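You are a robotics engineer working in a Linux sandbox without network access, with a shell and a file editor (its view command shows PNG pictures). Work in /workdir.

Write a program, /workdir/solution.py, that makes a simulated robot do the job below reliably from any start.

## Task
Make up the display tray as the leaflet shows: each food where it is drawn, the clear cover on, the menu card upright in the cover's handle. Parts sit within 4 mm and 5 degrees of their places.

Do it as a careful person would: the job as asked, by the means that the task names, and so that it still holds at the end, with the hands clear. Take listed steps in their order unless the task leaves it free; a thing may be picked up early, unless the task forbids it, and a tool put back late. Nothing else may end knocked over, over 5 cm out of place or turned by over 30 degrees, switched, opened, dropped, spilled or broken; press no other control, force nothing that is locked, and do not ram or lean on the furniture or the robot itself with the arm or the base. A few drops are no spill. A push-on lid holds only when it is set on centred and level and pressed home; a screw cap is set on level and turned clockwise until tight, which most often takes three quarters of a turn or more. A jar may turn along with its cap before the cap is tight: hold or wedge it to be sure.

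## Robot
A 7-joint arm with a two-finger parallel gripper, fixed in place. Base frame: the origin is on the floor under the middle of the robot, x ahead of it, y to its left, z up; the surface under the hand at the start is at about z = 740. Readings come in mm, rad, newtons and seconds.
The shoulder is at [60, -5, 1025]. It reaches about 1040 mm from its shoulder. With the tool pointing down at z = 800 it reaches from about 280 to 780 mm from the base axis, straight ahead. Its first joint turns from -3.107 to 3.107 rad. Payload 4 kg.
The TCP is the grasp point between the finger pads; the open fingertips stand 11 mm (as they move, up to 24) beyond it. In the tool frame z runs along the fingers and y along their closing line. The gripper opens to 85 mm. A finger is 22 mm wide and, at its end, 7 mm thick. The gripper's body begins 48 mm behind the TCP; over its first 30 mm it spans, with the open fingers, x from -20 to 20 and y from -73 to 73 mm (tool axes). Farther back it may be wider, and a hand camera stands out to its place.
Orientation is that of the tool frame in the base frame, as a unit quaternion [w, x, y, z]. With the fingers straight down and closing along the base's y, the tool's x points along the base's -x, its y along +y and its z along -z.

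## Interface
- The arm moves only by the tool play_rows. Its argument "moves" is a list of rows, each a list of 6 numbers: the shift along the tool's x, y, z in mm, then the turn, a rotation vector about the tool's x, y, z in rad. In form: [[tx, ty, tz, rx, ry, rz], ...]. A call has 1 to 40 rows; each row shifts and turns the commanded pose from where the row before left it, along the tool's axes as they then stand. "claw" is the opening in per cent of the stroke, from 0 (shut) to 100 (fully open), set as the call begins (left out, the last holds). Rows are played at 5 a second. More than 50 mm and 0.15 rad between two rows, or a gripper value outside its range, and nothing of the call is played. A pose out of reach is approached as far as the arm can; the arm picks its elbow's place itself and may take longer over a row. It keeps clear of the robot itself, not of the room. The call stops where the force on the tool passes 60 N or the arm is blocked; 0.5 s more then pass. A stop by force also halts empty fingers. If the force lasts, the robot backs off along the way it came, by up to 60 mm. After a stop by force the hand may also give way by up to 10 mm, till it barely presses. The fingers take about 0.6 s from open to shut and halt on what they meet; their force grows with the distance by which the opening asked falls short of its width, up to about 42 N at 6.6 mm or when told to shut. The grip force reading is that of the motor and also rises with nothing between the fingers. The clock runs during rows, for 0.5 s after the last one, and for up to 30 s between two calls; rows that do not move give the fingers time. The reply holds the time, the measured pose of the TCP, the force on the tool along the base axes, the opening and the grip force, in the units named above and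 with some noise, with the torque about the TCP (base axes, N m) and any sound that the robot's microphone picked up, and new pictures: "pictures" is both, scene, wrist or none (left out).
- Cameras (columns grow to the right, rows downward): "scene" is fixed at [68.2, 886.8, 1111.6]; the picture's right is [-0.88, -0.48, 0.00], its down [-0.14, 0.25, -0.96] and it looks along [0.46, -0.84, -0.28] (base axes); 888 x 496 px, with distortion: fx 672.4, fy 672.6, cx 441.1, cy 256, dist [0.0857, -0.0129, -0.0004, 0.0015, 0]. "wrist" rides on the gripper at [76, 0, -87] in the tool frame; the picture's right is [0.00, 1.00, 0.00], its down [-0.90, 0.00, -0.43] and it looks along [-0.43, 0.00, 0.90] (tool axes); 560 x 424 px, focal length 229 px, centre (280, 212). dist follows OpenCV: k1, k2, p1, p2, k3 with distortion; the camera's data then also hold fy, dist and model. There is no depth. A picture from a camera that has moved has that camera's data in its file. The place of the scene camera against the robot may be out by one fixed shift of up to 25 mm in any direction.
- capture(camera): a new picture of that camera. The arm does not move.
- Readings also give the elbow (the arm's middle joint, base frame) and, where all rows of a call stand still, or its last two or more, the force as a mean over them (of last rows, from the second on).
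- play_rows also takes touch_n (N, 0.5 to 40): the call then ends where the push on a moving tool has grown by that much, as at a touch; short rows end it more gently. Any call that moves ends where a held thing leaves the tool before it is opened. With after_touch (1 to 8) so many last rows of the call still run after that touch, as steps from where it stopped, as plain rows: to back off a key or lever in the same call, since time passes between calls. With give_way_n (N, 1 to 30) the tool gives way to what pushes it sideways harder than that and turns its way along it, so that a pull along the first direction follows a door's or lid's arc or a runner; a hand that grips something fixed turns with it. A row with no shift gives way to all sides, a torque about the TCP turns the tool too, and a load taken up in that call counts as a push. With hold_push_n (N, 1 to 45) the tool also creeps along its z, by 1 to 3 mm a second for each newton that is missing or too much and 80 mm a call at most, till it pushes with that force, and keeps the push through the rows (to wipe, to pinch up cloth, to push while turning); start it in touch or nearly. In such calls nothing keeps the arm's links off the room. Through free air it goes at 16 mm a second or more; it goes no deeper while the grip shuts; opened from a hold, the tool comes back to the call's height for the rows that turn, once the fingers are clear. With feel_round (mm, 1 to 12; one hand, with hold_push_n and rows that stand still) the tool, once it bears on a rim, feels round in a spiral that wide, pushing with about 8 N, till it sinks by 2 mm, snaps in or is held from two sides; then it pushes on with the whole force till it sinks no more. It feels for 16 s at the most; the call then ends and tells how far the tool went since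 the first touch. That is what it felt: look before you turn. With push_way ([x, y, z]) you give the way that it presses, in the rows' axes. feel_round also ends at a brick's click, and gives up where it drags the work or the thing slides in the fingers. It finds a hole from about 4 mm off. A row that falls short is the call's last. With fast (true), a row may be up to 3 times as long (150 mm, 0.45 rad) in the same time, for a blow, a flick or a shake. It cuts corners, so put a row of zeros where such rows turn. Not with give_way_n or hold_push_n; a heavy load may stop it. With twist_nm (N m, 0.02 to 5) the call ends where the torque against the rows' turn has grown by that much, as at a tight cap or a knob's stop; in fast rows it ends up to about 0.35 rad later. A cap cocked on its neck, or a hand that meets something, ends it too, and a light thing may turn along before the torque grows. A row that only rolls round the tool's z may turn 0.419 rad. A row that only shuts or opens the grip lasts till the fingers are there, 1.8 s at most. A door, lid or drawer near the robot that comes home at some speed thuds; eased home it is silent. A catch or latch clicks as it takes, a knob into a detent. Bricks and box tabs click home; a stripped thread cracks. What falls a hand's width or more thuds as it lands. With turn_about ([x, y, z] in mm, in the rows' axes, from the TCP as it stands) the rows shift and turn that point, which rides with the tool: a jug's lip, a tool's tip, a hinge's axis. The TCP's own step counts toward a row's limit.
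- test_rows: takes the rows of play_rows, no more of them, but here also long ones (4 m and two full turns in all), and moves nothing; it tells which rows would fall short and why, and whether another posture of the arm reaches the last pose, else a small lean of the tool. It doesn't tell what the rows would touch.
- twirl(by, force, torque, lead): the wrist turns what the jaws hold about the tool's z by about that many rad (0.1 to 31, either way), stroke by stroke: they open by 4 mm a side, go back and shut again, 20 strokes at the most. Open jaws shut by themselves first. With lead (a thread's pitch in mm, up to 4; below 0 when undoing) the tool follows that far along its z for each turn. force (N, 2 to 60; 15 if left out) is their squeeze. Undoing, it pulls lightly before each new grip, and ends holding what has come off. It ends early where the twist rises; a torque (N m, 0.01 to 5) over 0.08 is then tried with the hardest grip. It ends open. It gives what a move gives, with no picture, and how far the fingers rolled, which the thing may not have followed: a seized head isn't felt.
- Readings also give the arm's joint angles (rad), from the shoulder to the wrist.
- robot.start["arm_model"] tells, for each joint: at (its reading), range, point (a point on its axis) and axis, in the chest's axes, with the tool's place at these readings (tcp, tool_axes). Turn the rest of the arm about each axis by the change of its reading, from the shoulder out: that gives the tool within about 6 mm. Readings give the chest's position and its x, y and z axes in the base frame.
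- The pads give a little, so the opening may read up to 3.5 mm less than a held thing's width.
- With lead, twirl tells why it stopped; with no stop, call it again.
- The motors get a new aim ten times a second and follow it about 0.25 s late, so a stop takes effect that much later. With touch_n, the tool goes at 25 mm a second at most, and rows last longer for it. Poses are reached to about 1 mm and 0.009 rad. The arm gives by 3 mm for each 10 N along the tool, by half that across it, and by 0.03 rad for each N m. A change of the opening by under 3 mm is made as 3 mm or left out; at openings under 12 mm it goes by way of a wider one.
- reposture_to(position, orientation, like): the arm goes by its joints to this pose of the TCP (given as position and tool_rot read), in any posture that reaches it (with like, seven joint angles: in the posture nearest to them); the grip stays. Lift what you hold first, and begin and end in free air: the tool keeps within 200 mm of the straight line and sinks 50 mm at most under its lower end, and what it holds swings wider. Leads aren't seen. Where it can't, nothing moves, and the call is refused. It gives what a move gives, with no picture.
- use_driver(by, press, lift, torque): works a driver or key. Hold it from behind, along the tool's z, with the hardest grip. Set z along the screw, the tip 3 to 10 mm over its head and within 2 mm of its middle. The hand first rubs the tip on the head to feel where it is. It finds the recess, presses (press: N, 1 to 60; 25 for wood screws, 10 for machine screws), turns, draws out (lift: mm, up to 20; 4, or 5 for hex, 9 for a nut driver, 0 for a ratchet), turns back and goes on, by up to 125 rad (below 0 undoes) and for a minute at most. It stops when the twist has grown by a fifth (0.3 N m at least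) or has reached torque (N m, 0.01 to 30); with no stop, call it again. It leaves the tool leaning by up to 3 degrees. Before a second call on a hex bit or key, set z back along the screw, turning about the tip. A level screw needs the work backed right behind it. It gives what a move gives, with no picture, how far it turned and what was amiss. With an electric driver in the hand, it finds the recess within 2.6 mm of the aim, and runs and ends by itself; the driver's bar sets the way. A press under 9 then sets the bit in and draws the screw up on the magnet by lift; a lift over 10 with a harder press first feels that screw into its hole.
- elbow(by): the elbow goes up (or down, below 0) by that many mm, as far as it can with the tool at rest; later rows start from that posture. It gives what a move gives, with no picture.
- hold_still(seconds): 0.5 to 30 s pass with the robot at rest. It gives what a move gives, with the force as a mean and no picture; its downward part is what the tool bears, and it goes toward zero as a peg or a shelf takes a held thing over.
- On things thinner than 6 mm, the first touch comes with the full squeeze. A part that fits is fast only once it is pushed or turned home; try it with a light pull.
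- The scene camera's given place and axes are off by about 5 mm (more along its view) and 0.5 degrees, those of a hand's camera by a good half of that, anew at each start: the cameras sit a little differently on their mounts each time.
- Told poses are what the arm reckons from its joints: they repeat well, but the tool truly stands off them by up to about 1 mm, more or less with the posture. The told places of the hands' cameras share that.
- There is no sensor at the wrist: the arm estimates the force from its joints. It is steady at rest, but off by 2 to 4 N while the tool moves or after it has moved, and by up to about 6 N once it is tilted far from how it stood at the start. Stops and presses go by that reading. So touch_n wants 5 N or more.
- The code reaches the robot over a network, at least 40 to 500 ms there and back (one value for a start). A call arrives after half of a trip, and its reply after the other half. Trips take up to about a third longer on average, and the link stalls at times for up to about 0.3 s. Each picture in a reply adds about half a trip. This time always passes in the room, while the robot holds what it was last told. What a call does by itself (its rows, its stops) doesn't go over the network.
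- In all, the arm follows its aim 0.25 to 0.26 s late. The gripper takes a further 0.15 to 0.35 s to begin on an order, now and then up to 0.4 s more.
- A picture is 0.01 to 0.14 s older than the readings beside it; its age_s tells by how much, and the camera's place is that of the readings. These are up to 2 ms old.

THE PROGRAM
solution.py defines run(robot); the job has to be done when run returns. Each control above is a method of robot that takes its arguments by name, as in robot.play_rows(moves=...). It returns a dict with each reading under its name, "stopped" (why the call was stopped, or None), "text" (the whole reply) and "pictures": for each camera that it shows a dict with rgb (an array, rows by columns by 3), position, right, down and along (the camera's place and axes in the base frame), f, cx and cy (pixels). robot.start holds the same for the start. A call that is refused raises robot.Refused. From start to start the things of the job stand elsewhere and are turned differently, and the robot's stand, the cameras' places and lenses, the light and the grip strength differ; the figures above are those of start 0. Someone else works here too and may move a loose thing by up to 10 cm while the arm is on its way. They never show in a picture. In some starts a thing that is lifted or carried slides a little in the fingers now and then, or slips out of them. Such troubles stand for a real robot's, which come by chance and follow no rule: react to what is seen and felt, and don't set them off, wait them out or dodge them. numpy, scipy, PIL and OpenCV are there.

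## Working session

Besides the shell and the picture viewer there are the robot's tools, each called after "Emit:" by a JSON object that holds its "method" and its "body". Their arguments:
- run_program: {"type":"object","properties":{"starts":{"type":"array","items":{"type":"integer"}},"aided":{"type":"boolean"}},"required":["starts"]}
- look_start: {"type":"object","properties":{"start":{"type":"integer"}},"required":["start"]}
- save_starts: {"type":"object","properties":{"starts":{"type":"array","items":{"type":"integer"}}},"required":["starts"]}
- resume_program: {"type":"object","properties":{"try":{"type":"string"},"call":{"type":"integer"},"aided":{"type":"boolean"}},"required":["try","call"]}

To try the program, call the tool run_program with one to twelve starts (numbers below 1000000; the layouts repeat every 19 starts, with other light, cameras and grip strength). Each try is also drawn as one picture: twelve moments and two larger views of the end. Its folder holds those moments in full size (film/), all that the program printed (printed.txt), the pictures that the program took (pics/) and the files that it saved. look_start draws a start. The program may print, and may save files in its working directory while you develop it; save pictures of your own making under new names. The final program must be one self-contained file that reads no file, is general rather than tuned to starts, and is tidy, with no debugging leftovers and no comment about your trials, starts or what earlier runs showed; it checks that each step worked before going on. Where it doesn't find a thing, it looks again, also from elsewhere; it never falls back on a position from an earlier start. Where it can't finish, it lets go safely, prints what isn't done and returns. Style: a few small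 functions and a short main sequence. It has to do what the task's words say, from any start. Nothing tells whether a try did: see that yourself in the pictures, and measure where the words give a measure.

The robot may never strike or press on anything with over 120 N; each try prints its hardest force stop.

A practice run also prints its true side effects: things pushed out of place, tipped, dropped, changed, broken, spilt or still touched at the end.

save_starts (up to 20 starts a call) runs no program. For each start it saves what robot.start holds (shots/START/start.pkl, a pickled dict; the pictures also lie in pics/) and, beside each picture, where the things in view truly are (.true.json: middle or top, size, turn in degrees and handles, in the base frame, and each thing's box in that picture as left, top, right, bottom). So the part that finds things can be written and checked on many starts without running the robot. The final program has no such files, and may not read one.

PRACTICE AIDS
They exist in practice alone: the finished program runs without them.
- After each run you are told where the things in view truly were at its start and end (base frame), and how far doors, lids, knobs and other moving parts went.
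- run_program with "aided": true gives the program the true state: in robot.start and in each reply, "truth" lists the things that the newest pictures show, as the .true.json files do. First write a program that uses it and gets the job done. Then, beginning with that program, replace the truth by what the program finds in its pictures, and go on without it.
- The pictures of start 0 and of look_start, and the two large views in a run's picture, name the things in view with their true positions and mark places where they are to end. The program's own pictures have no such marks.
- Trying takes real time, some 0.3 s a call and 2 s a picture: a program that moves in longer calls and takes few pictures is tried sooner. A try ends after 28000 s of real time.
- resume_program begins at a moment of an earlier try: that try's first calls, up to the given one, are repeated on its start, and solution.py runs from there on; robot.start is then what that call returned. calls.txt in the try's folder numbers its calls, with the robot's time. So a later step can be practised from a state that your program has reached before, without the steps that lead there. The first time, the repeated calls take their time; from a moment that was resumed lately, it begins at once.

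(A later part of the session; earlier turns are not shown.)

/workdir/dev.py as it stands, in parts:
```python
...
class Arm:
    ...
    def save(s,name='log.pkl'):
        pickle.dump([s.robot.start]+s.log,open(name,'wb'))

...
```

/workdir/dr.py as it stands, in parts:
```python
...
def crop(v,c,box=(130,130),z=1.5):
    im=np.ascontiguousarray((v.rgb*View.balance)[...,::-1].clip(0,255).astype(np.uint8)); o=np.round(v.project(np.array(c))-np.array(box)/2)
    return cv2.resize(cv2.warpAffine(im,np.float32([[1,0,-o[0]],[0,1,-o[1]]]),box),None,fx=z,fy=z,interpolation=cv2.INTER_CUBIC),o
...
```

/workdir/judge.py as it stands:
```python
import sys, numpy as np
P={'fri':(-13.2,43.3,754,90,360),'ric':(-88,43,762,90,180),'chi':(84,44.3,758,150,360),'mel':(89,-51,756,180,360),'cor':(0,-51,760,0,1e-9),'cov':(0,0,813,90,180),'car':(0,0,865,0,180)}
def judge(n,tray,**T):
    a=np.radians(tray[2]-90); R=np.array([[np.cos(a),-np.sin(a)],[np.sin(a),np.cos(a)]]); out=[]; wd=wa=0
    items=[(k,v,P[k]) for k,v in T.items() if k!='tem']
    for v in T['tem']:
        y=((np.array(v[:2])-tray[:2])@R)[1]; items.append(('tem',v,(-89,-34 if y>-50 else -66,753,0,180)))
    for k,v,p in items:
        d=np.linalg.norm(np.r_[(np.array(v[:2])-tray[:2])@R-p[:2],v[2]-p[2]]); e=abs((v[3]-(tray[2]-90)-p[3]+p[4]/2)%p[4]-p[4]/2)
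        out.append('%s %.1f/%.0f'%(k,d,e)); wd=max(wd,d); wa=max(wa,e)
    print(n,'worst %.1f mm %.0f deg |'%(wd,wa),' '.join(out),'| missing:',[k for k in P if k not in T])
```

View /workdir/v/fritter_end.png

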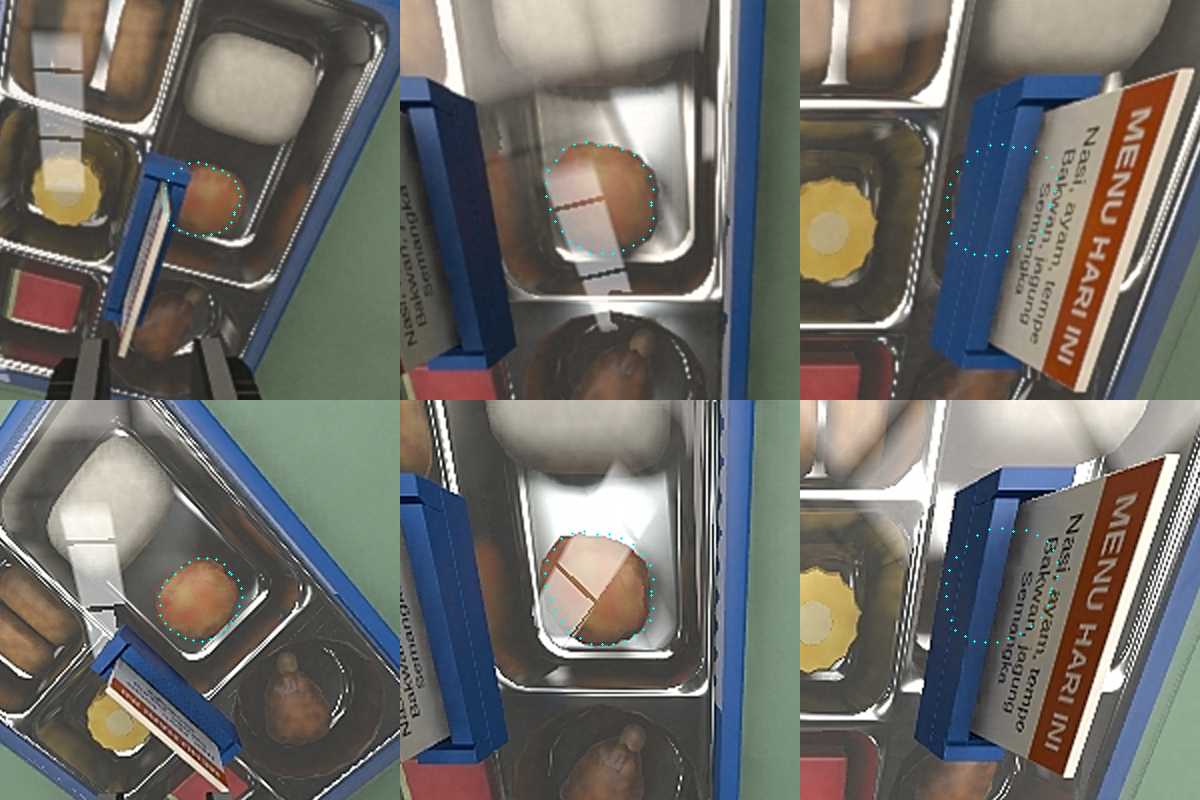

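Emit:
{"method": "run_program", "body": {"starts": [78,100,101,102,103,104,105,106,107,108,109,110]}}

```text
start 78: the program ran to its end; ended at 654 s after 318 calls; force stops 0; side effects: none; picture: runs/078_start78/film.png
truly, at the start (base frame, mm): display tray middle [379.0, -482.0, 763.0], turned 90.0 degrees; rice block middle [741.0, -214.0, 763.0], turned -43.0 degrees; vegetable fritter middle [688.0, -276.0, 755.0], turned -113.0 degrees; fried chicken piece middle [630.0, -332.0, 759.0], turned -36.0 degrees; tempeh finger middle [678.0, -128.0, 753.0], turned -45.0 degrees; tempeh finger middle [643.0, -169.0, 753.0], turned -40.0 degrees; corn round middle [598.0, -215.0, 761.0], turned -133.0 degrees; watermelon block middle [551.0, -269.0, 757.0], turned -137.0 degrees; clear tray cover middle [95.0, -750.0, 776.0], turned -131.0 degrees; menu card middle [722.0, -385.0, 778.0], turned -145.0 degrees; portion pan middle [650.0, -235.0, 746.0], turned -133.0 degrees
truly, at the end (base frame, mm): display tray middle [380.0, -484.0, 763.0], turned 90.0 degrees; rice block middle [293.0, -442.0, 762.0], turned -90.0 degrees; vegetable fritter middle [367.0, -442.0, 754.0], turned 90.0 degrees; fried chicken piece middle [462.0, -439.0, 758.0], turned 150.0 degrees; tempeh finger middle [291.0, -517.0, 753.0], turned 0.0 degrees; tempeh finger middle [289.0, -549.0, 753.0], turned -1.0 degrees; corn round middle [378.0, -533.0, 760.0], turned -143.0 degrees; watermelon block middle [468.0, -534.0, 756.0], turned 180.0 degrees; clear tray cover middle [380.0, -485.0, 813.0], turned -90.0 degrees; menu card middle [381.0, -486.0, 865.0], turned 180.0 degrees
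The tray is made up.

start 100: the program ran to its end; ended at 494 s after 251 calls; force stops 0; side effects: none; picture: runs/078_start100/film.png
truly, at the start (base frame, mm): display tray middle [579.0, 43.0, 763.0], turned -86.0 degrees; rice block middle [624.0, 433.0, 763.0], turned -14.0 degrees; vegetable fritter middle [608.0, 353.0, 755.0], turned -84.0 degrees; fried chicken piece middle [585.0, 275.0, 759.0], turned -7.0 degrees; tempeh finger middle [528.0, 477.0, 753.0], turned -16.0 degrees; tempeh finger middle [517.0, 424.0, 753.0], turned -11.0 degrees; corn round middle [500.0, 362.0, 761.0], turned -104.0 degrees; watermelon block middle [485.0, 292.0, 757.0], turned -108.0 degrees; clear tray cover middle [484.0, -295.0, 776.0], turned 111.0 degrees; menu card middle [734.0, 353.0, 778.0], turned -99.0 degrees
truly, at the end (base frame, mm): display tray middle [580.0, 44.0, 763.0], turned -86.0 degrees; rice block middle [671.0, 7.0, 762.0], turned -87.0 degrees; vegetable fritter middle [596.0, 3.0, 754.0], turned -88.0 degrees; fried chicken piece middle [500.0, -5.0, 758.0], turned -25.0 degrees; tempeh finger middle [666.0, 85.0, 753.0], turned 3.0 degrees; tempeh finger middle [666.0, 116.0, 753.0], turned 3.0 degrees; corn round middle [577.0, 95.0, 760.0], turned -111.0 degrees; watermelon block middle [489.0, 89.0, 756.0], turned 4.0 degrees; clear tray cover middle [579.0, 45.0, 813.0], turned 94.0 degrees; menu card middle [577.0, 45.0, 865.0], turned -176.0 degrees; portion pan middle [555.0, 369.0, 746.0], turned -104.0 degrees; card stand middle [735.0, 353.0, 751.0], turned -9.0 degrees; leaflet middle [883.0, -24.0, 873.0], turned -84.0 degrees
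The tray is made up.

start 101: the program ran to its end; ended at 615 s after 313 calls; force stops 0; side effects: none; picture: runs/078_start101/film.png
truly, at the start (base frame, mm): display tray middle [655.0, 158.0, 763.0], turned -94.0 degrees; rice block middle [591.0, 548.0, 763.0], turned 16.0 degrees; vegetable fritter middle [617.0, 471.0, 755.0], turned -54.0 degrees; fried chicken piece middle [635.0, 392.0, 759.0], turned 23.0 degrees; tempeh finger middle [485.0, 539.0, 753.0], turned 14.0 degrees; tempeh finger middle [502.0, 487.0, 753.0], turned 19.0 degrees; corn round middle [518.0, 425.0, 761.0], turned -74.0 degrees; watermelon block middle [540.0, 357.0, 757.0], turned -78.0 degrees; clear tray cover middle [682.0, -291.0, 776.0], turned -73.0 degrees; menu card middle [759.0, 345.0, 778.0], turned -98.0 degrees; portion pan middle [563.0, 459.0, 746.0], turned -74.0 degrees
truly, at the end (base frame, mm): display tray middle [655.0, 160.0, 763.0], turned -94.0 degrees; rice block middle [741.0, 112.0, 762.0], turned 86.0 degrees; vegetable fritter middle [666.0, 116.0, 754.0], turned -94.0 degrees; fried chicken piece middle [569.0, 122.0, 758.0], turned -34.0 degrees; tempeh finger middle [747.0, 220.0, 753.0], turned -4.0 degrees; tempeh finger middle [745.0, 188.0, 753.0], turned -3.0 degrees; corn round middle [658.0, 211.0, 760.0], turned -93.0 degrees; watermelon block middle [569.0, 218.0, 756.0], turned -3.0 degrees; clear tray cover middle [654.0, 162.0, 813.0], turned -94.0 degrees; menu card middle [653.0, 163.0, 865.0], turned 177.0 degrees; card stand middle [763.0, 343.0, 751.0], turned -7.0 degrees; portion pan middle [563.0, 459.0, 746.0], turned -74.0 degrees; leaflet middle [929.0, 90.0, 873.0], turned -90.0 degrees
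The tray is made up.

start 102: the program ran to its end; ended at 652 s after 294 calls; force stops 0; side effects: none; picture: runs/078_start102/film.png
truly, at the start (base frame, mm): display tray middle [681.0, -112.0, 763.0], turned -176.0 degrees; rice block middle [622.0, 304.0, 763.0], turned 7.0 degrees; vegetable fritter middle [635.0, 223.0, 755.0], turned -63.0 degrees; fried chicken piece middle [641.0, 142.0, 759.0], turned 14.0 degrees; tempeh finger middle [516.0, 311.0, 753.0], turned 5.0 degrees; tempeh finger middle [525.0, 257.0, 753.0], turned 10.0 degrees; corn round middle [531.0, 194.0, 761.0], turned -83.0 degrees; watermelon block middle [542.0, 122.0, 757.0], turned -87.0 degrees; clear tray cover middle [569.0, -470.0, 776.0], turned 93.0 degrees; menu card middle [750.0, 177.0, 778.0], turned -105.0 degrees
truly, at the end (base frame, mm): display tray middle [685.0, -111.0, 763.0], turned -176.0 degrees; rice block middle [648.0, -201.0, 762.0], turned 4.0 degrees; vegetable fritter middle [641.0, -126.0, 754.0], turned -176.0 degrees; fried chicken piece middle [636.0, -30.0, 758.0], turned -115.0 degrees; tempeh finger middle [724.0, -198.0, 753.0], turned -86.0 degrees; tempeh finger middle [756.0, -195.0, 753.0], turned -87.0 degrees; corn round middle [735.0, -109.0, 760.0], turned -100.0 degrees; watermelon block middle [730.0, -19.0, 756.0], turned -86.0 degrees; clear tray cover middle [685.0, -111.0, 813.0], turned 4.0 degrees; menu card middle [685.0, -111.0, 865.0], turned -86.0 degrees; leaflet middle [919.0, -214.0, 873.0], turned -88.0 degrees; card stand middle [748.0, 177.0, 751.0], turned -15.0 degrees; portion pan middle [580.0, 220.0, 746.0], turned -83.0 degrees
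The tray is made up.

start 103: the program ran to its end; ended at 547 s after 255 calls; force stops 0; side effects: none; picture: runs/078_start103/film.png
truly, at the start (base frame, mm): display tray middle [540.0, 45.0, 763.0], turned 68.0 degrees; rice block middle [585.0, 510.0, 763.0], turned 2.0 degrees; vegetable fritter middle [592.0, 429.0, 755.0], turned -68.0 degrees; fried chicken piece middle [591.0, 347.0, 759.0], turned 9.0 degrees; tempeh finger middle [480.0, 526.0, 753.0], turned 0.0 degrees; tempeh finger middle [484.0, 472.0, 753.0], turned 5.0 degrees; corn round middle [485.0, 408.0, 761.0], turned -88.0 degrees; watermelon block middle [490.0, 336.0, 757.0], turned -92.0 degrees; clear tray cover middle [650.0, -312.0, 776.0], turned 80.0 degrees; menu card middle [704.0, 389.0, 778.0], turned -116.0 degrees; portion pan middle [536.0, 430.0, 746.0], turned -88.0 degrees; card stand middle [705.0, 389.0, 751.0], turned -26.0 degrees
truly, at the end (base frame, mm): display tray middle [541.0, 45.0, 763.0], turned 67.0 degrees; rice block middle [477.0, 118.0, 762.0], turned 67.0 degrees; vegetable fritter middle [546.0, 89.0, 754.0], turned 67.0 degrees; fried chicken piece middle [636.0, 53.0, 758.0], turned 127.0 degrees; tempeh finger middle [446.0, 48.0, 753.0], turned -23.0 degrees; tempeh finger middle [435.0, 18.0, 753.0], turned -22.0 degrees; corn round middle [523.0, -3.0, 760.0], turned -87.0 degrees; watermelon block middle [605.0, -35.0, 756.0], turned 157.0 degrees; clear tray cover middle [541.0, 43.0, 813.0], turned 68.0 degrees; menu card middle [541.0, 42.0, 865.0], turned 158.0 degrees; portion pan middle [536.0, 430.0, 746.0], turned -88.0 degrees; card stand middle [705.0, 389.0, 751.0], turned -26.0 degrees; leaflet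 middle [897.0, 61.0, 873.0], turned -91.0 degrees
The tray is made up.

start 104: the program ran to its end; ended at 703 s after 341 calls; force stops 0; side effects: show melon broken; picture: runs/078_start104/film.png
truly, at the start (base frame, mm): display tray middle [625.0, -114.0, 763.0], turned 91.0 degrees; rice block middle [567.0, 266.0, 763.0], turned 0.0 degrees; vegetable fritter middle [572.0, 185.0, 755.0], turned -70.0 degrees; fried chicken piece middle [568.0, 103.0, 759.0], turned 7.0 degrees; tempeh finger middle [463.0, 285.0, 753.0], turned -2.0 degrees; tempeh finger middle [466.0, 231.0, 753.0], turned 3.0 degrees; corn round middle [464.0, 167.0, 761.0], turned -90.0 degrees; watermelon block middle [467.0, 95.0, 757.0], turned -94.0 degrees; clear tray cover middle [560.0, -478.0, 776.0], turned 39.0 degrees; menu card middle [706.0, 165.0, 778.0], turned -87.0 degrees; portion pan middle [516.0, 188.0, 746.0], turned -90.0 degrees
truly, at the end (base frame, mm): display tray middle [626.0, -115.0, 763.0], turned 91.0 degrees; rice block middle [538.0, -73.0, 762.0], turned -89.0 degrees; vegetable fritter middle [612.0, -71.0, 754.0], turned 91.0 degrees; fried chicken piece middle [709.0, -70.0, 758.0], turned 152.0 degrees; tempeh finger middle [538.0, -150.0, 753.0], turned 1.0 degrees; tempeh finger middle [539.0, -182.0, 753.0], turned 1.0 degrees; corn round middle [464.0, 171.0, 761.0], turned -91.0 degrees; watermelon block middle [464.0, 81.0, 757.0], turned -91.0 degrees; clear tray cover middle [560.0, -478.0, 776.0], turned 39.0 degrees; menu card middle [706.0, 165.0, 778.0], turned -87.0 degrees; leaflet middle [916.0, -91.0, 873.0], turned -90.0 degrees; card stand middle [707.0, 165.0, 751.0], turned 3.0 degrees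; portion pan middle [516.0, 188.0, 746.0], turned -91.0 degrees
Not done: the melon does not come to its place.

start 105: the program ran to its end; ended at 573 s after 288 calls; force stops 0; side effects: none; picture: runs/078_start105/film.png
truly, at the start (base frame, mm): display tray middle [682.0, -83.0, 763.0], turned 176.0 degrees; rice block middle [648.0, 379.0, 763.0], turned 12.0 degrees; vegetable fritter middle [669.0, 300.0, 755.0], turned -58.0 degrees; fried chicken piece middle [682.0, 220.0, 759.0], turned 19.0 degrees; tempeh finger middle [542.0, 377.0, 753.0], turned 10.0 degrees; tempeh finger middle [556.0, 324.0, 753.0], turned 15.0 degrees; corn round middle [567.0, 261.0, 761.0], turned -78.0 degrees; watermelon block middle [585.0, 191.0, 757.0], turned -82.0 degrees; clear tray cover middle [575.0, -455.0, 776.0], turned -149.0 degrees; menu card middle [790.0, 249.0, 778.0], turned -90.0 degrees; portion pan middle [614.0, 292.0, 746.0], turned -78.0 degrees
truly, at the end (base frame, mm): display tray middle [683.0, -81.0, 763.0], turned 176.0 degrees; rice block middle [634.0, -164.0, 762.0], turned -4.0 degrees; vegetable fritter middle [639.0, -90.0, 754.0], turned 176.0 degrees; fried chicken piece middle [644.0, 7.0, 758.0], turned -125.0 degrees; tempeh finger middle [711.0, -172.0, 753.0], turned 86.0 degrees; tempeh finger middle [743.0, -172.0, 753.0], turned 85.0 degrees; corn round middle [734.0, -84.0, 760.0], turned -82.0 degrees; watermelon block middle [739.0, 5.0, 756.0], turned -94.0 degrees; clear tray cover middle [681.0, -80.0, 813.0], turned 176.0 degrees; menu card middle [681.0, -79.0, 865.0], turned -94.0 degrees; leaflet middle [972.0, -75.0, 873.0], turned -91.0 degrees; card stand middle [793.0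, 249.0, 751.0], turned 0.0 degrees; portion pan middle [614.0, 292.0, 746.0], turned -78.0 degrees
The tray is made up.

start 106: the program ran to its end; ended at 574 s after 279 calls; force stops 0; side effects: none; picture: runs/078_start106/film.png
truly, at the start (base frame, mm): display tray middle [625.0, 20.0, 763.0], turned 165.0 degrees; rice block middle [674.0, 440.0, 763.0], turned -19.0 degrees; vegetable fritter middle [651.0, 362.0, 755.0], turned -89.0 degrees; fried chicken piece middle [620.0, 287.0, 759.0], turned -12.0 degrees; tempeh finger middle [583.0, 493.0, 753.0], turned -21.0 degrees; tempeh finger middle [567.0, 441.0, 753.0], turned -16.0 degrees; corn round middle [544.0, 382.0, 761.0], turned -109.0 degrees; watermelon block middle [522.0, 313.0, 757.0], turned -113.0 degrees; clear tray cover middle [694.0, -364.0, 776.0], turned -124.0 degrees; menu card middle [840.0, 301.0, 778.0], turned -89.0 degrees
truly, at the end (base frame, mm): display tray middle [627.0, 21.0, 763.0], turned 165.0 degrees; rice block middle [564.0, -52.0, 762.0], turned -15.0 degrees; vegetable fritter middle [581.0, 21.0, 754.0], turned 165.0 degrees; fried chicken piece middle [607.0, 113.0, 758.0], turned -135.0 degrees; tempeh finger middle [666.0, -83.0, 753.0], turned 74.0 degrees; tempeh finger middle [636.0, -74.0, 753.0], turned 74.0 degrees; corn round middle [676.0, 6.0, 760.0], turned -118.0 degrees; watermelon block middle [698.0, 95.0, 756.0], turned -105.0 degrees; clear tray cover middle [626.0, 22.0, 813.0], turned 165.0 degrees; menu card middle [626.0, 22.0, 865.0], turned -105.0 degrees
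The tray is made up.

start 107: the program ran to its end; ended at 581 s after 296 calls; force stops 0; side effects: none; picture: runs/078_start107/film.png
truly, at the start (base frame, mm): display tray middle [526.0, 45.0, 763.0], turned -101.0 degrees; rice block middle [541.0, 474.0, 763.0], turned 18.0 degrees; vegetable fritter middle [570.0, 398.0, 755.0], turned -52.0 degrees; fried chicken piece middle [591.0, 319.0, 759.0], turned 25.0 degrees; tempeh finger middle [436.0, 460.0, 753.0], turned 16.0 degrees; tempeh finger middle [455.0, 410.0, 753.0], turned 21.0 degrees; corn round middle [473.0, 348.0, 761.0], turned -72.0 degrees; watermelon block middle [497.0, 280.0, 757.0], turned -76.0 degrees; clear tray cover middle [629.0, -380.0, 776.0], turned 61.0 degrees; menu card middle [742.0, 265.0, 778.0], turned -109.0 degrees; portion pan middle [516.0, 383.0, 746.0], turned -72.0 degrees
truly, at the end (base frame, mm): display tray middle [527.0, 47.0, 763.0], turned -100.0 degrees; rice block middle [607.0, -10.0, 762.0], turned 80.0 degrees; vegetable fritter middle [532.0, 3.0, 754.0], turned -100.0 degrees; fried chicken piece middle [437.0, 20.0, 758.0], turned -40.0 degrees; tempeh finger middle [619.0, 63.0, 753.0], turned -11.0 degrees; tempeh finger middle [626.0, 95.0, 753.0], turned -10.0 degrees; corn round middle [536.0, 98.0, 760.0], turned -75.0 degrees; watermelon block middle [449.0, 113.0, 756.0], turned -10.0 degrees; clear tray cover middle [527.0, 48.0, 813.0], turned 80.0 degrees; menu card middle [527.0, 48.0, 865.0], turned 170.0 degrees; portion pan middle [516.0, 383.0, 746.0], turned -72.0 degrees; card stand middle [744.0, 264.0, 751.0], turned -19.0 degrees
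The tray is made up.

start 108: the program ran to its end; ended at 616 s after 290 calls; force stops 0; side effects: none; picture: runs/078_start108/film.png
truly, at the start (base frame, mm): display tray middle [591.0, -105.0, 763.0], turned -74.0 degrees; rice block middle [666.0, 320.0, 763.0], turned -21.0 degrees; vegetable fritter middle [641.0, 242.0, 755.0], turned -91.0 degrees; fried chicken piece middle [607.0, 168.0, 759.0], turned -14.0 degrees; tempeh finger middle [577.0, 376.0, 753.0], turned -23.0 degrees; tempeh finger middle [559.0, 324.0, 753.0], turned -18.0 degrees; corn round middle [534.0, 265.0, 761.0], turned -111.0 degrees; watermelon block middle [510.0, 197.0, 757.0], turned -115.0 degrees; clear tray cover middle [589.0, -456.0, 776.0], turned 57.0 degrees; menu card middle [787.0, 170.0, 778.0], turned -72.0 degrees; portion pan middle [590.0, 265.0, 746.0], turned -111.0 degrees
truly, at the end (base frame, mm): display tray middle [589.0, -107.0, 763.0], turned -74.0 degrees; rice block middle [686.0, -125.0, 762.0], turned -75.0 degrees; vegetable fritter middle [613.0, -144.0, 754.0], turned -75.0 degrees; fried chicken piece middle [522.0, -173.0, 758.0], turned -12.0 degrees; tempeh finger middle [665.0, -53.0, 753.0], turned 17.0 degrees; tempeh finger middle [656.0, -20.0, 753.0], turned 16.0 degrees; corn round middle [574.0, -58.0, 760.0], turned -126.0 degrees; watermelon block middle [490.0, -84.0, 756.0], turned 16.0 degrees; clear tray cover middle [589.0, -109.0, 813.0], turned 106.0 degrees; menu card middle [589.0, -109.0, 865.0], turned 16.0 degrees; portion pan middle [590.0, 265.0, 746.0], turned -111.0 degrees; card stand middle [790.0, 172.0, 751.0], turned 18.0 degrees
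The tray is made up.

start 109: the program ran to its end; ended at 560 s after 253 calls; force stops 0; side effects: none; picture: runs/078_start109/film.png
truly, at the start (base frame, mm): display tray middle [596.0, -171.0, 763.0], turned -12.0 degrees; rice block middle [621.0, 228.0, 763.0], turned -4.0 degrees; vegetable fritter middle [619.0, 147.0, 755.0], turned -74.0 degrees; fried chicken piece middle [610.0, 66.0, 759.0], turned 3.0 degrees; tempeh finger middle [518.0, 255.0, 753.0], turned -6.0 degrees; tempeh finger middle [517.0, 201.0, 753.0], turned -1.0 degrees; corn round middle [511.0, 137.0, 761.0], turned -94.0 degrees; watermelon block middle [508.0, 65.0, 757.0], turned -98.0 degrees; clear tray cover middle [541.0, -599.0, 776.0], turned -44.0 degrees; menu card middle [811.0, 71.0, 778.0], turned -108.0 degrees; portion pan middle [564.0, 154.0, 746.0], turned -94.0 degrees
truly, at the end (base frame, mm): display tray middle [596.0, -171.0, 763.0], turned -12.0 degrees; rice block middle [657.0, -94.0, 762.0], turned -12.0 degrees; vegetable fritter middle [641.0, -166.0, 754.0], turned -12.0 degrees; fried chicken piece middle [622.0, -261.0, 758.0], turned 48.0 degrees; tempeh finger middle [581.0, -77.0, 753.0], turned 78.0 degrees; tempeh finger middle [550.0, -71.0, 753.0], turned 78.0 degrees; corn round middle [546.0, -161.0, 760.0], turned -115.0 degrees; watermelon block middle [529.0, -248.0, 756.0], turned 78.0 degrees; clear tray cover middle [597.0, -171.0, 813.0], turned -12.0 degrees; menu card middle [597.0, -171.0, 865.0], turned -102.0 degrees; leaflet middle [885.0, -229.0, 873.0], turned -88.0 degrees; card stand middle [815.0, 70.0, 751.0], turned -19.0 degrees; portion pan middle [564.0, 154.0, 746.0], turned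 -94.0 degrees
The tray is made up.

start 110: the program ran to its end; ended at 840 s after 397 calls; force stops 0; side effects: none; picture: runs/078_start110/film.png
truly, at the start (base frame, mm): display tray middle [588.0, -62.0, 763.0], turned 84.0 degrees; rice block middle [660.0, 340.0, 763.0], turned 16.0 degrees; vegetable fritter middle [685.0, 263.0, 755.0], turned -54.0 degrees; fried chicken piece middle [702.0, 183.0, 759.0], turned 23.0 degrees; tempeh finger middle [554.0, 331.0, 753.0], turned 14.0 degrees; tempeh finger middle [571.0, 280.0, 753.0], turned 19.0 degrees; corn round middle [586.0, 218.0, 761.0], turned -74.0 degrees; watermelon block middle [607.0, 149.0, 757.0], turned -78.0 degrees; clear tray cover middle [636.0, -407.0, 776.0], turned -98.0 degrees; menu card middle [865.0, 121.0, 778.0], turned -106.0 degrees
truly, at the end (base frame, mm): display tray middle [590.0, -63.0, 763.0], turned 85.0 degrees; rice block middle [506.0, -15.0, 762.0], turned -95.0 degrees; vegetable fritter middle [581.0, -18.0, 754.0], turned 85.0 degrees; fried chicken piece middle [677.0, -28.0, 758.0], turned 143.0 degrees; tempeh finger middle [496.0, -120.0, 753.0], turned -5.0 degrees; tempeh finger middle [498.0, -89.0, 753.0], turned -6.0 degrees; corn round middle [585.0, -115.0, 760.0], turned -96.0 degrees; watermelon block middle [674.0, -124.0, 756.0], turned 175.0 degrees; clear tray cover middle [590.0, -64.0, 813.0], turned -95.0 degrees; menu card middle [589.0, -64.0, 865.0], turned 174.0 degrees; portion pan middle [630.0, 251.0, 746.0], turned -74.0 degrees; card stand middle [869.0, 116.0, 751.0], turned -18.0 degrees
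The tray is made up.
```

View /workdir/runs/078_start104/film.png

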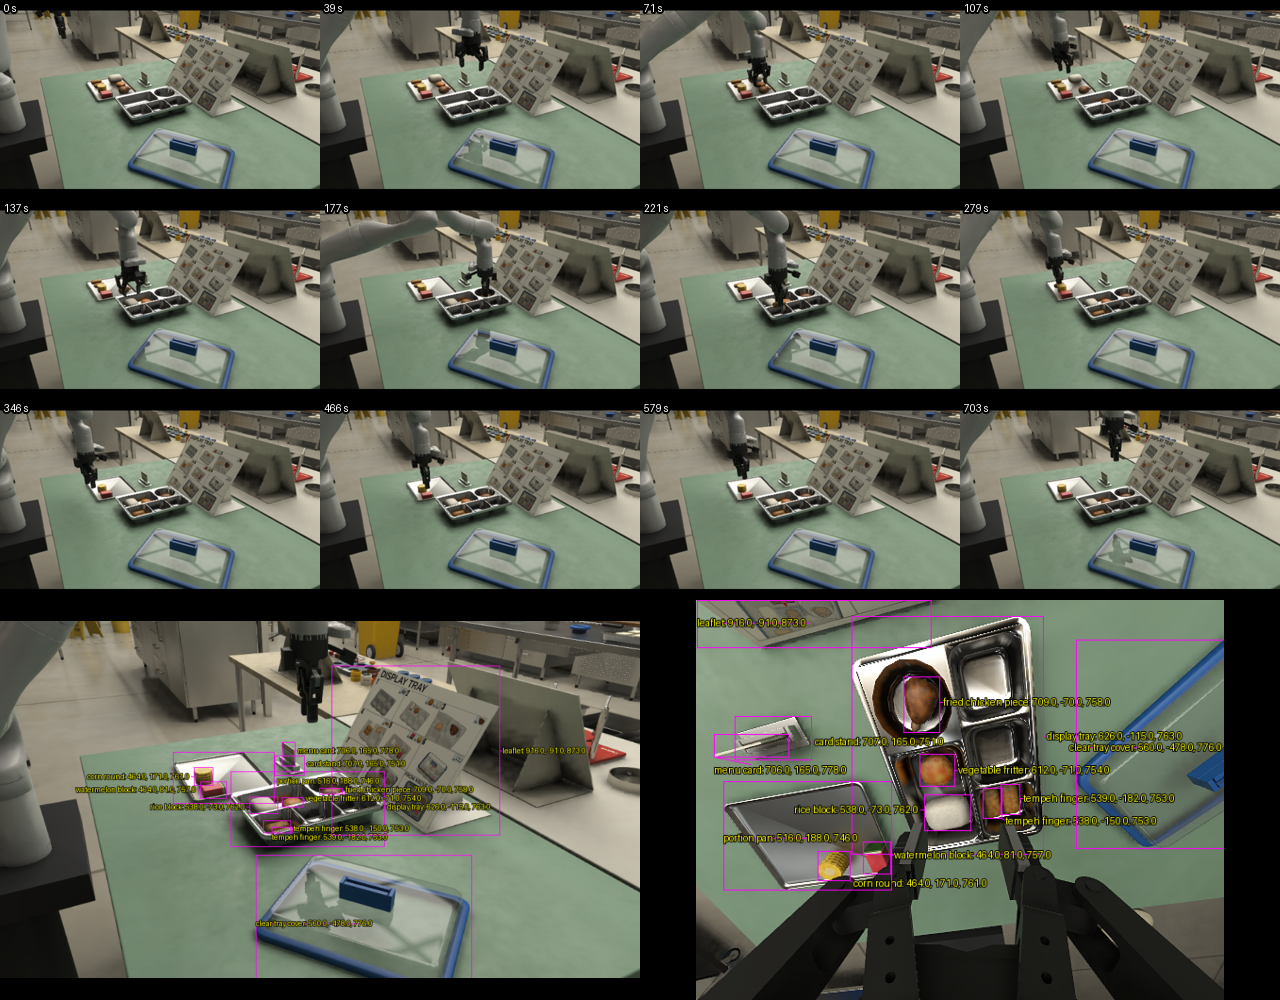

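```bash
cd /workdir && cat > j78.py <<'E'
from judge import judge
judge(78,(380,-484,90),ric=(293,-442,762,-90),fri=(367,-442,754,90),chi=(462,-439,758,150),tem=[(291,-517,753,0),(289,-549,753,-1)],cor=(378,-533,760,-143),mel=(468,-534,756,180),cov=(380,-485,813,-90),car=(381,-486,865,180))
judge(100,(580,44,-86),ric=(671,7,762,-87),fri=(596,3,754,-88),chi=(500,-5,758,-25),tem=[(666,85,753,3),(666,116,753,3)],cor=(577,95,760,-111),mel=(489,89,756,4),cov=(579,45,813,94),car=(577,45,865,-176))
judge(101,(655,160,-94),ric=(741,112,762,86),fri=(666,116,754,-94),chi=(569,122,758,-34),tem=[(747,220,753,-4),(745,188,753,-3)],cor=(658,211,760,-93),mel=(569,218,756,-3),cov=(654,162,813,-94),car=(653,163,865,177))
judge(102,(685,-111,-176),ric=(648,-201,762,4),fri=(641,-126,754,-176),chi=(636,-30,758,-115),tem=[(724,-198,753,-86),(756,-195,753,-87)],cor=(735,-109,760,-100),mel=(730,-19,756,-86),cov=(685,-111,813,4),car=(685,-111,865,-86))
judge(103,(541,45,67),ric=(477,118,762,67),fri=(546,89,754,67),chi=(636,53,758,127),tem=[(446,48,753,-23),(435,18,753,-22)],cor=(523,-3,760,-87),mel=(605,-35,756,157),cov=(541,43,813,68),car=(541,42,865,158))
judge(105,(683,-81,176),ric=(634,-164,762,-4),fri=(639,-90,754,176),chi=(644,7,758,-125),tem=[(711,-172,753,86),(743,-172,753,85)],cor=(734,-84,760,-82),mel=(739,5,756,-94),cov=(681,-80,813,176),car=(681,-79,865,-94))
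judge(106,(627,21,165),ric=(564,-52,762,-15),fri=(581,21,754,165),chi=(607,113,758,-135),tem=[(666,-83,753,74),(636,-74,753,74)],cor=(676,6,760,-118),mel=(698,95,756,-105),cov=(626,22,813,165),car=(626,22,865,-105))
judge(107,(527,47,-100),ric=(607,-10,762,80),fri=(532,3,754,-100),chi=(437,20,758,-40),tem=[(619,63,753,-11),(626,95,753,-10)],cor=(536,98,760,-75),mel=(449,113,756,-10),cov=(527,48,813,80),car=(527,48,865,170))
judge(108,(589,-107,-74),ric=(686,-125,762,-75),fri=(613,-144,754,-75),chi=(522,-173,758,-12),tem=[(665,-53,753,17),(656,-20,753,16)],cor=(574,-58,760,-126),mel=(490,-84,756,16),cov=(589,-109,813,106),car=(589,-109,865,16))
judge(109,(596,-171,-12),ric=(657,-94,762,-12),fri=(641,-166,754,-12),chi=(622,-261,758,48),tem=[(581,-77,753,78),(550,-71,753,78)],cor=(546,-161,760,-115),mel=(529,-248,756,78),cov=(597,-171,813,-12),car=(597,-171,865,-102))
judge(110,(590,-63,85),ric=(506,-15,762,-95),fri=(581,-18,754,85),chi=(677,-28,758,143),tem=[(496,-120,753,-5),(498,-89,753,-6)],cor=(585,-115,760,-96),mel=(674,-124,756,175),cov=(590,-64,813,-95),car=(589,-64,865,174))
E
python j78.py; sed -n 160,260p runs/078_start104/calls.txt | awk '{printf "%s:%s:%s  ", $1,$2,substr($4,1,4)}'; echo; ls runs/078_start104/pics | grep png | tr '\n' ' '; grep -c hold_still runs/07[78]*/calls.txt
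```

```text
78 worst 2.8 mm 1 deg | ric 1.4/0 fri 1.3/0 chi 2.1/0 cor 2.8/0 mel 1.4/0 cov 1.0/0 car 2.2/0 tem 1.0/0 tem 2.2/1 | missing: []
100 worst 3.2 mm 2 deg | ric 0.3/1 fri 1.3/2 chi 1.3/1 cor 0.6/0 mel 1.4/0 cov 1.4/0 car 3.2/0 tem 1.0/1 tem 1.8/1 | missing: []
101 worst 3.6 mm 1 deg | ric 1.6/0 fri 0.9/0 chi 0.9/0 cor 0.6/0 mel 1.2/1 cov 2.2/0 car 3.6/1 tem 1.4/0 tem 1.2/1 | missing: []
102 worst 2.1 mm 1 deg | ric 0.8/0 fri 2.1/0 chi 1.1/1 cor 1.8/0 mel 0.5/0 cov 0.0/0 car 0.0/0 tem 1.3/0 tem 1.1/1 | missing: []
103 worst 3.0 mm 1 deg | ric 1.0/0 fri 1.0/0 chi 0.4/0 cor 2.2/0 mel 2.6/0 cov 2.0/1 car 3.0/1 tem 0.5/0 tem 2.0/1 | missing: []
105 worst 2.8 mm 1 deg | ric 1.8/0 fri 1.2/0 chi 1.3/1 cor 0.6/0 mel 1.3/0 cov 2.2/0 car 2.8/0 tem 0.3/0 tem 2.4/1 | missing: []
106 worst 2.0 mm 1 deg | ric 1.6/0 fri 1.7/0 chi 1.2/0 cor 1.8/0 mel 1.8/0 cov 1.4/0 car 1.4/0 tem 2.0/1 tem 0.8/1 | missing: []
107 worst 2.6 mm 1 deg | ric 1.0/0 fri 1.1/0 chi 2.1/0 cor 0.8/0 mel 0.9/0 cov 1.0/0 car 1.0/0 tem 2.6/1 tem 1.5/0 | missing: []
108 worst 3.2 mm 2 deg | ric 1.1/1 fri 1.2/1 chi 1.6/2 cor 0.9/0 mel 1.6/0 cov 2.0/0 car 2.0/0 tem 3.2/1 tem 1.0/0 | missing: []
109 worst 1.5 mm 0 deg | ric 0.7/0 fri 1.1/0 chi 1.4/0 cor 0.6/0 mel 1.5/0 cov 1.0/0 car 1.0/0 tem 0.3/0 tem 0.8/0 | missing: []
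110 worst 2.5 mm 2 deg | ric 2.5/0 fri 0.8/0 chi 1.9/2 cor 1.3/0 mel 2.4/0 cov 1.0/0 car 1.4/1 tem 1.1/0 tem 0.4/1 | missing: []
160:334.7:capt  161:345.8:play  162:346.0:capt  163:350.9:play  164:351.1:capt  165:351.9:play  166:354.5:play  167:357.1:play  168:359.7:play  169:362.4:play  170:363.5:play  171:365.7:play  172:365.8:capt  173:368.2:play  174:368.3:capt  175:370.4:play  176:370.5:capt  177:382.4:play  178:382.5:capt  179:387.2:play  180:387.3:capt  181:388.2:play  182:390.8:play  183:393.4:play  184:396.0:play  185:398.6:play  186:399.7:play  187:401.1:play  188:401.2:capt  189:403.6:play  190:403.7:capt  191:405.7:play  192:405.9:capt  193:418.8:play  194:418.9:capt  195:423.7:play  196:423.8:capt  197:424.7:play  198:427.3:play  199:429.9:play  200:432.5:play  201:433.9:play  202:435.5:hold  203:438.1:play  204:439.1:play  205:441.3:play  206:441.4:capt  207:445.0:play  208:445.1:capt  209:447.5:play  210:447.6:capt  211:449.6:play  212:449.7:capt  213:461.5:play  214:461.6:capt  215:466.4:play  216:466.5:capt  217:467.4:play  218:470.0:play  219:472.6:play  220:475.2:play  221:476.6:play  222:478.3:hold  223:480.7:play  224:481.7:play  225:483.7:play  226:483.8:capt  227:487.5:play  228:487.6:capt  229:489.4:play  230:489.5:capt  231:490.9:play  232:491.0:capt  233:503.0:play  234:504.9:repo  235:507.9:play  236:508.0:capt  237:509.9:play  238:510.0:capt  239:512.6:play  240:512.7:capt  241:514.6:play  242:514.7:capt  243:516.7:play  244:516.8:capt  245:520.7:play  246:524.9:play  247:526.1:play  248:527.3:play  249:528.5:play  250:529.7:play  251:530.9:play  252:532.1:play  253:533.4:play  254:534.6:play  255:535.8:play  256:537.0:play  257:538.2:play  258:539.4:play  259:540.8:play  260:542.0:play  
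000_scene.png 000_wrist.png 005_wrist.png 008_wrist.png 010_wrist.png 013_wrist.png 015_wrist.png 018_wrist.png 020_wrist.png 023_wrist.png 025_wrist.png 028_wrist.png 031_wrist.png 042_wrist.png 052_wrist.png 055_wrist.png 057_wrist.png 067_wrist.png 077_wrist.png 080_wrist.png 082_wrist.png 092_wrist.png 102_wrist.png 104_wrist.png 107_wrist.png 109_wrist.png 118_wrist.png 127_wrist.png 147_wrist.png 150_wrist.png 152_wrist.png 154_wrist.png 163_wrist.png 172_wrist.png 174_wrist.png 177_wrist.png 188_wrist.png 190_wrist.png 192_wrist.png 195_wrist.png 197_wrist.png 206_wrist.png 208_wrist.png 210_wrist.png 212_wrist.png 215_wrist.png 223_wrist.png 225_wrist.png 227_wrist.png 230_wrist.png 232_wrist.png 243_wrist.png 245_wrist.png 247_wrist.png 249_wrist.png 251_wrist.png 254_wrist.png 264_wrist.png 266_wrist.png 268_wrist.png 270_wrist.png 275_wrist.png 277_wrist.png 279_wrist.png 281_wrist.png 283_wrist.png 323_wrist.png 325_wrist.png 328_wrist.png 330_wrist.png 332_wrist.png 343_wrist.png 345_wrist.png 347_wrist.png 349_wrist.png 351_wrist.png 353_wrist.png 364_wrist.png 366_wrist.png 368_wrist.png 370_wrist.png 372_wrist.png 375_wrist.png 385_wrist.png runs/077_start88/calls.txt:0
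runs/077_start89/calls.txt:0
runs/077_start90/calls.txt:0
runs/077_start91/calls.txt:1
runs/077_start92/calls.txt:0
runs/077_start93/calls.txt:0
runs/077_start94/calls.txt:0
runs/077_start95/calls.txt:0
runs/077_start96/calls.txt:0
runs/077_start97/calls.txt:0
runs/077_start98/calls.txt:1
runs/077_start99/calls.txt:0
runs/078_start100/calls.txt:0
runs/078_start101/calls.txt:0
runs/078_start102/calls.txt:0
runs/078_start103/calls.txt:0
runs/078_start104/calls.txt:6
runs/078_start105/calls.txt:0
runs/078_start106/calls.txt:0
runs/078_start107/calls.txt:0
runs/078_start108/calls.txt:0
runs/078_start109/calls.txt:0
runs/078_start110/calls.txt:1
runs/078_start78/calls.txt:0
```

```bash
cd /workdir && sed -n 140,162p runs/078_start104/calls.txt | awk '{printf "%s:%s:%s  ", $1,$2,substr($4,1,4)}'; python - <<'E'
from PIL import Image, ImageDraw
ns=[172,174,177,188,195,197,206,215,223,230,232,254]
W=Image.new('RGB',(4*330,3*300))
for i,n in enumerate(ns):
    im=Image.open(f'/workdir/runs/078_start104/pics/{n:03d}_wrist.png').convert('RGB').crop((170,20,390,220)).resize((330,300),Image.BICUBIC)
    ImageDraw.Draw(im).text((4,4),str(n),fill='cyan'); W.paste(im,(i%4*330,i//4*300))
W.save('/workdir/v/m104.png')
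E
```

```text
140:297.1:play  141:298.6:play  142:298.6:capt  143:306.7:play  144:306.8:capt  145:311.2:play  146:311.3:capt  147:312.1:play  148:314.9:play  149:317.4:play  150:319.6:play  151:322.2:play  152:324.8:play  153:327.4:play  154:328.4:play  155:329.8:play  156:329.9:capt  157:332.4:play  158:332.6:capt  159:334.6:play  160:334.7:capt  161:345.8:play  162:346.0:capt  
```

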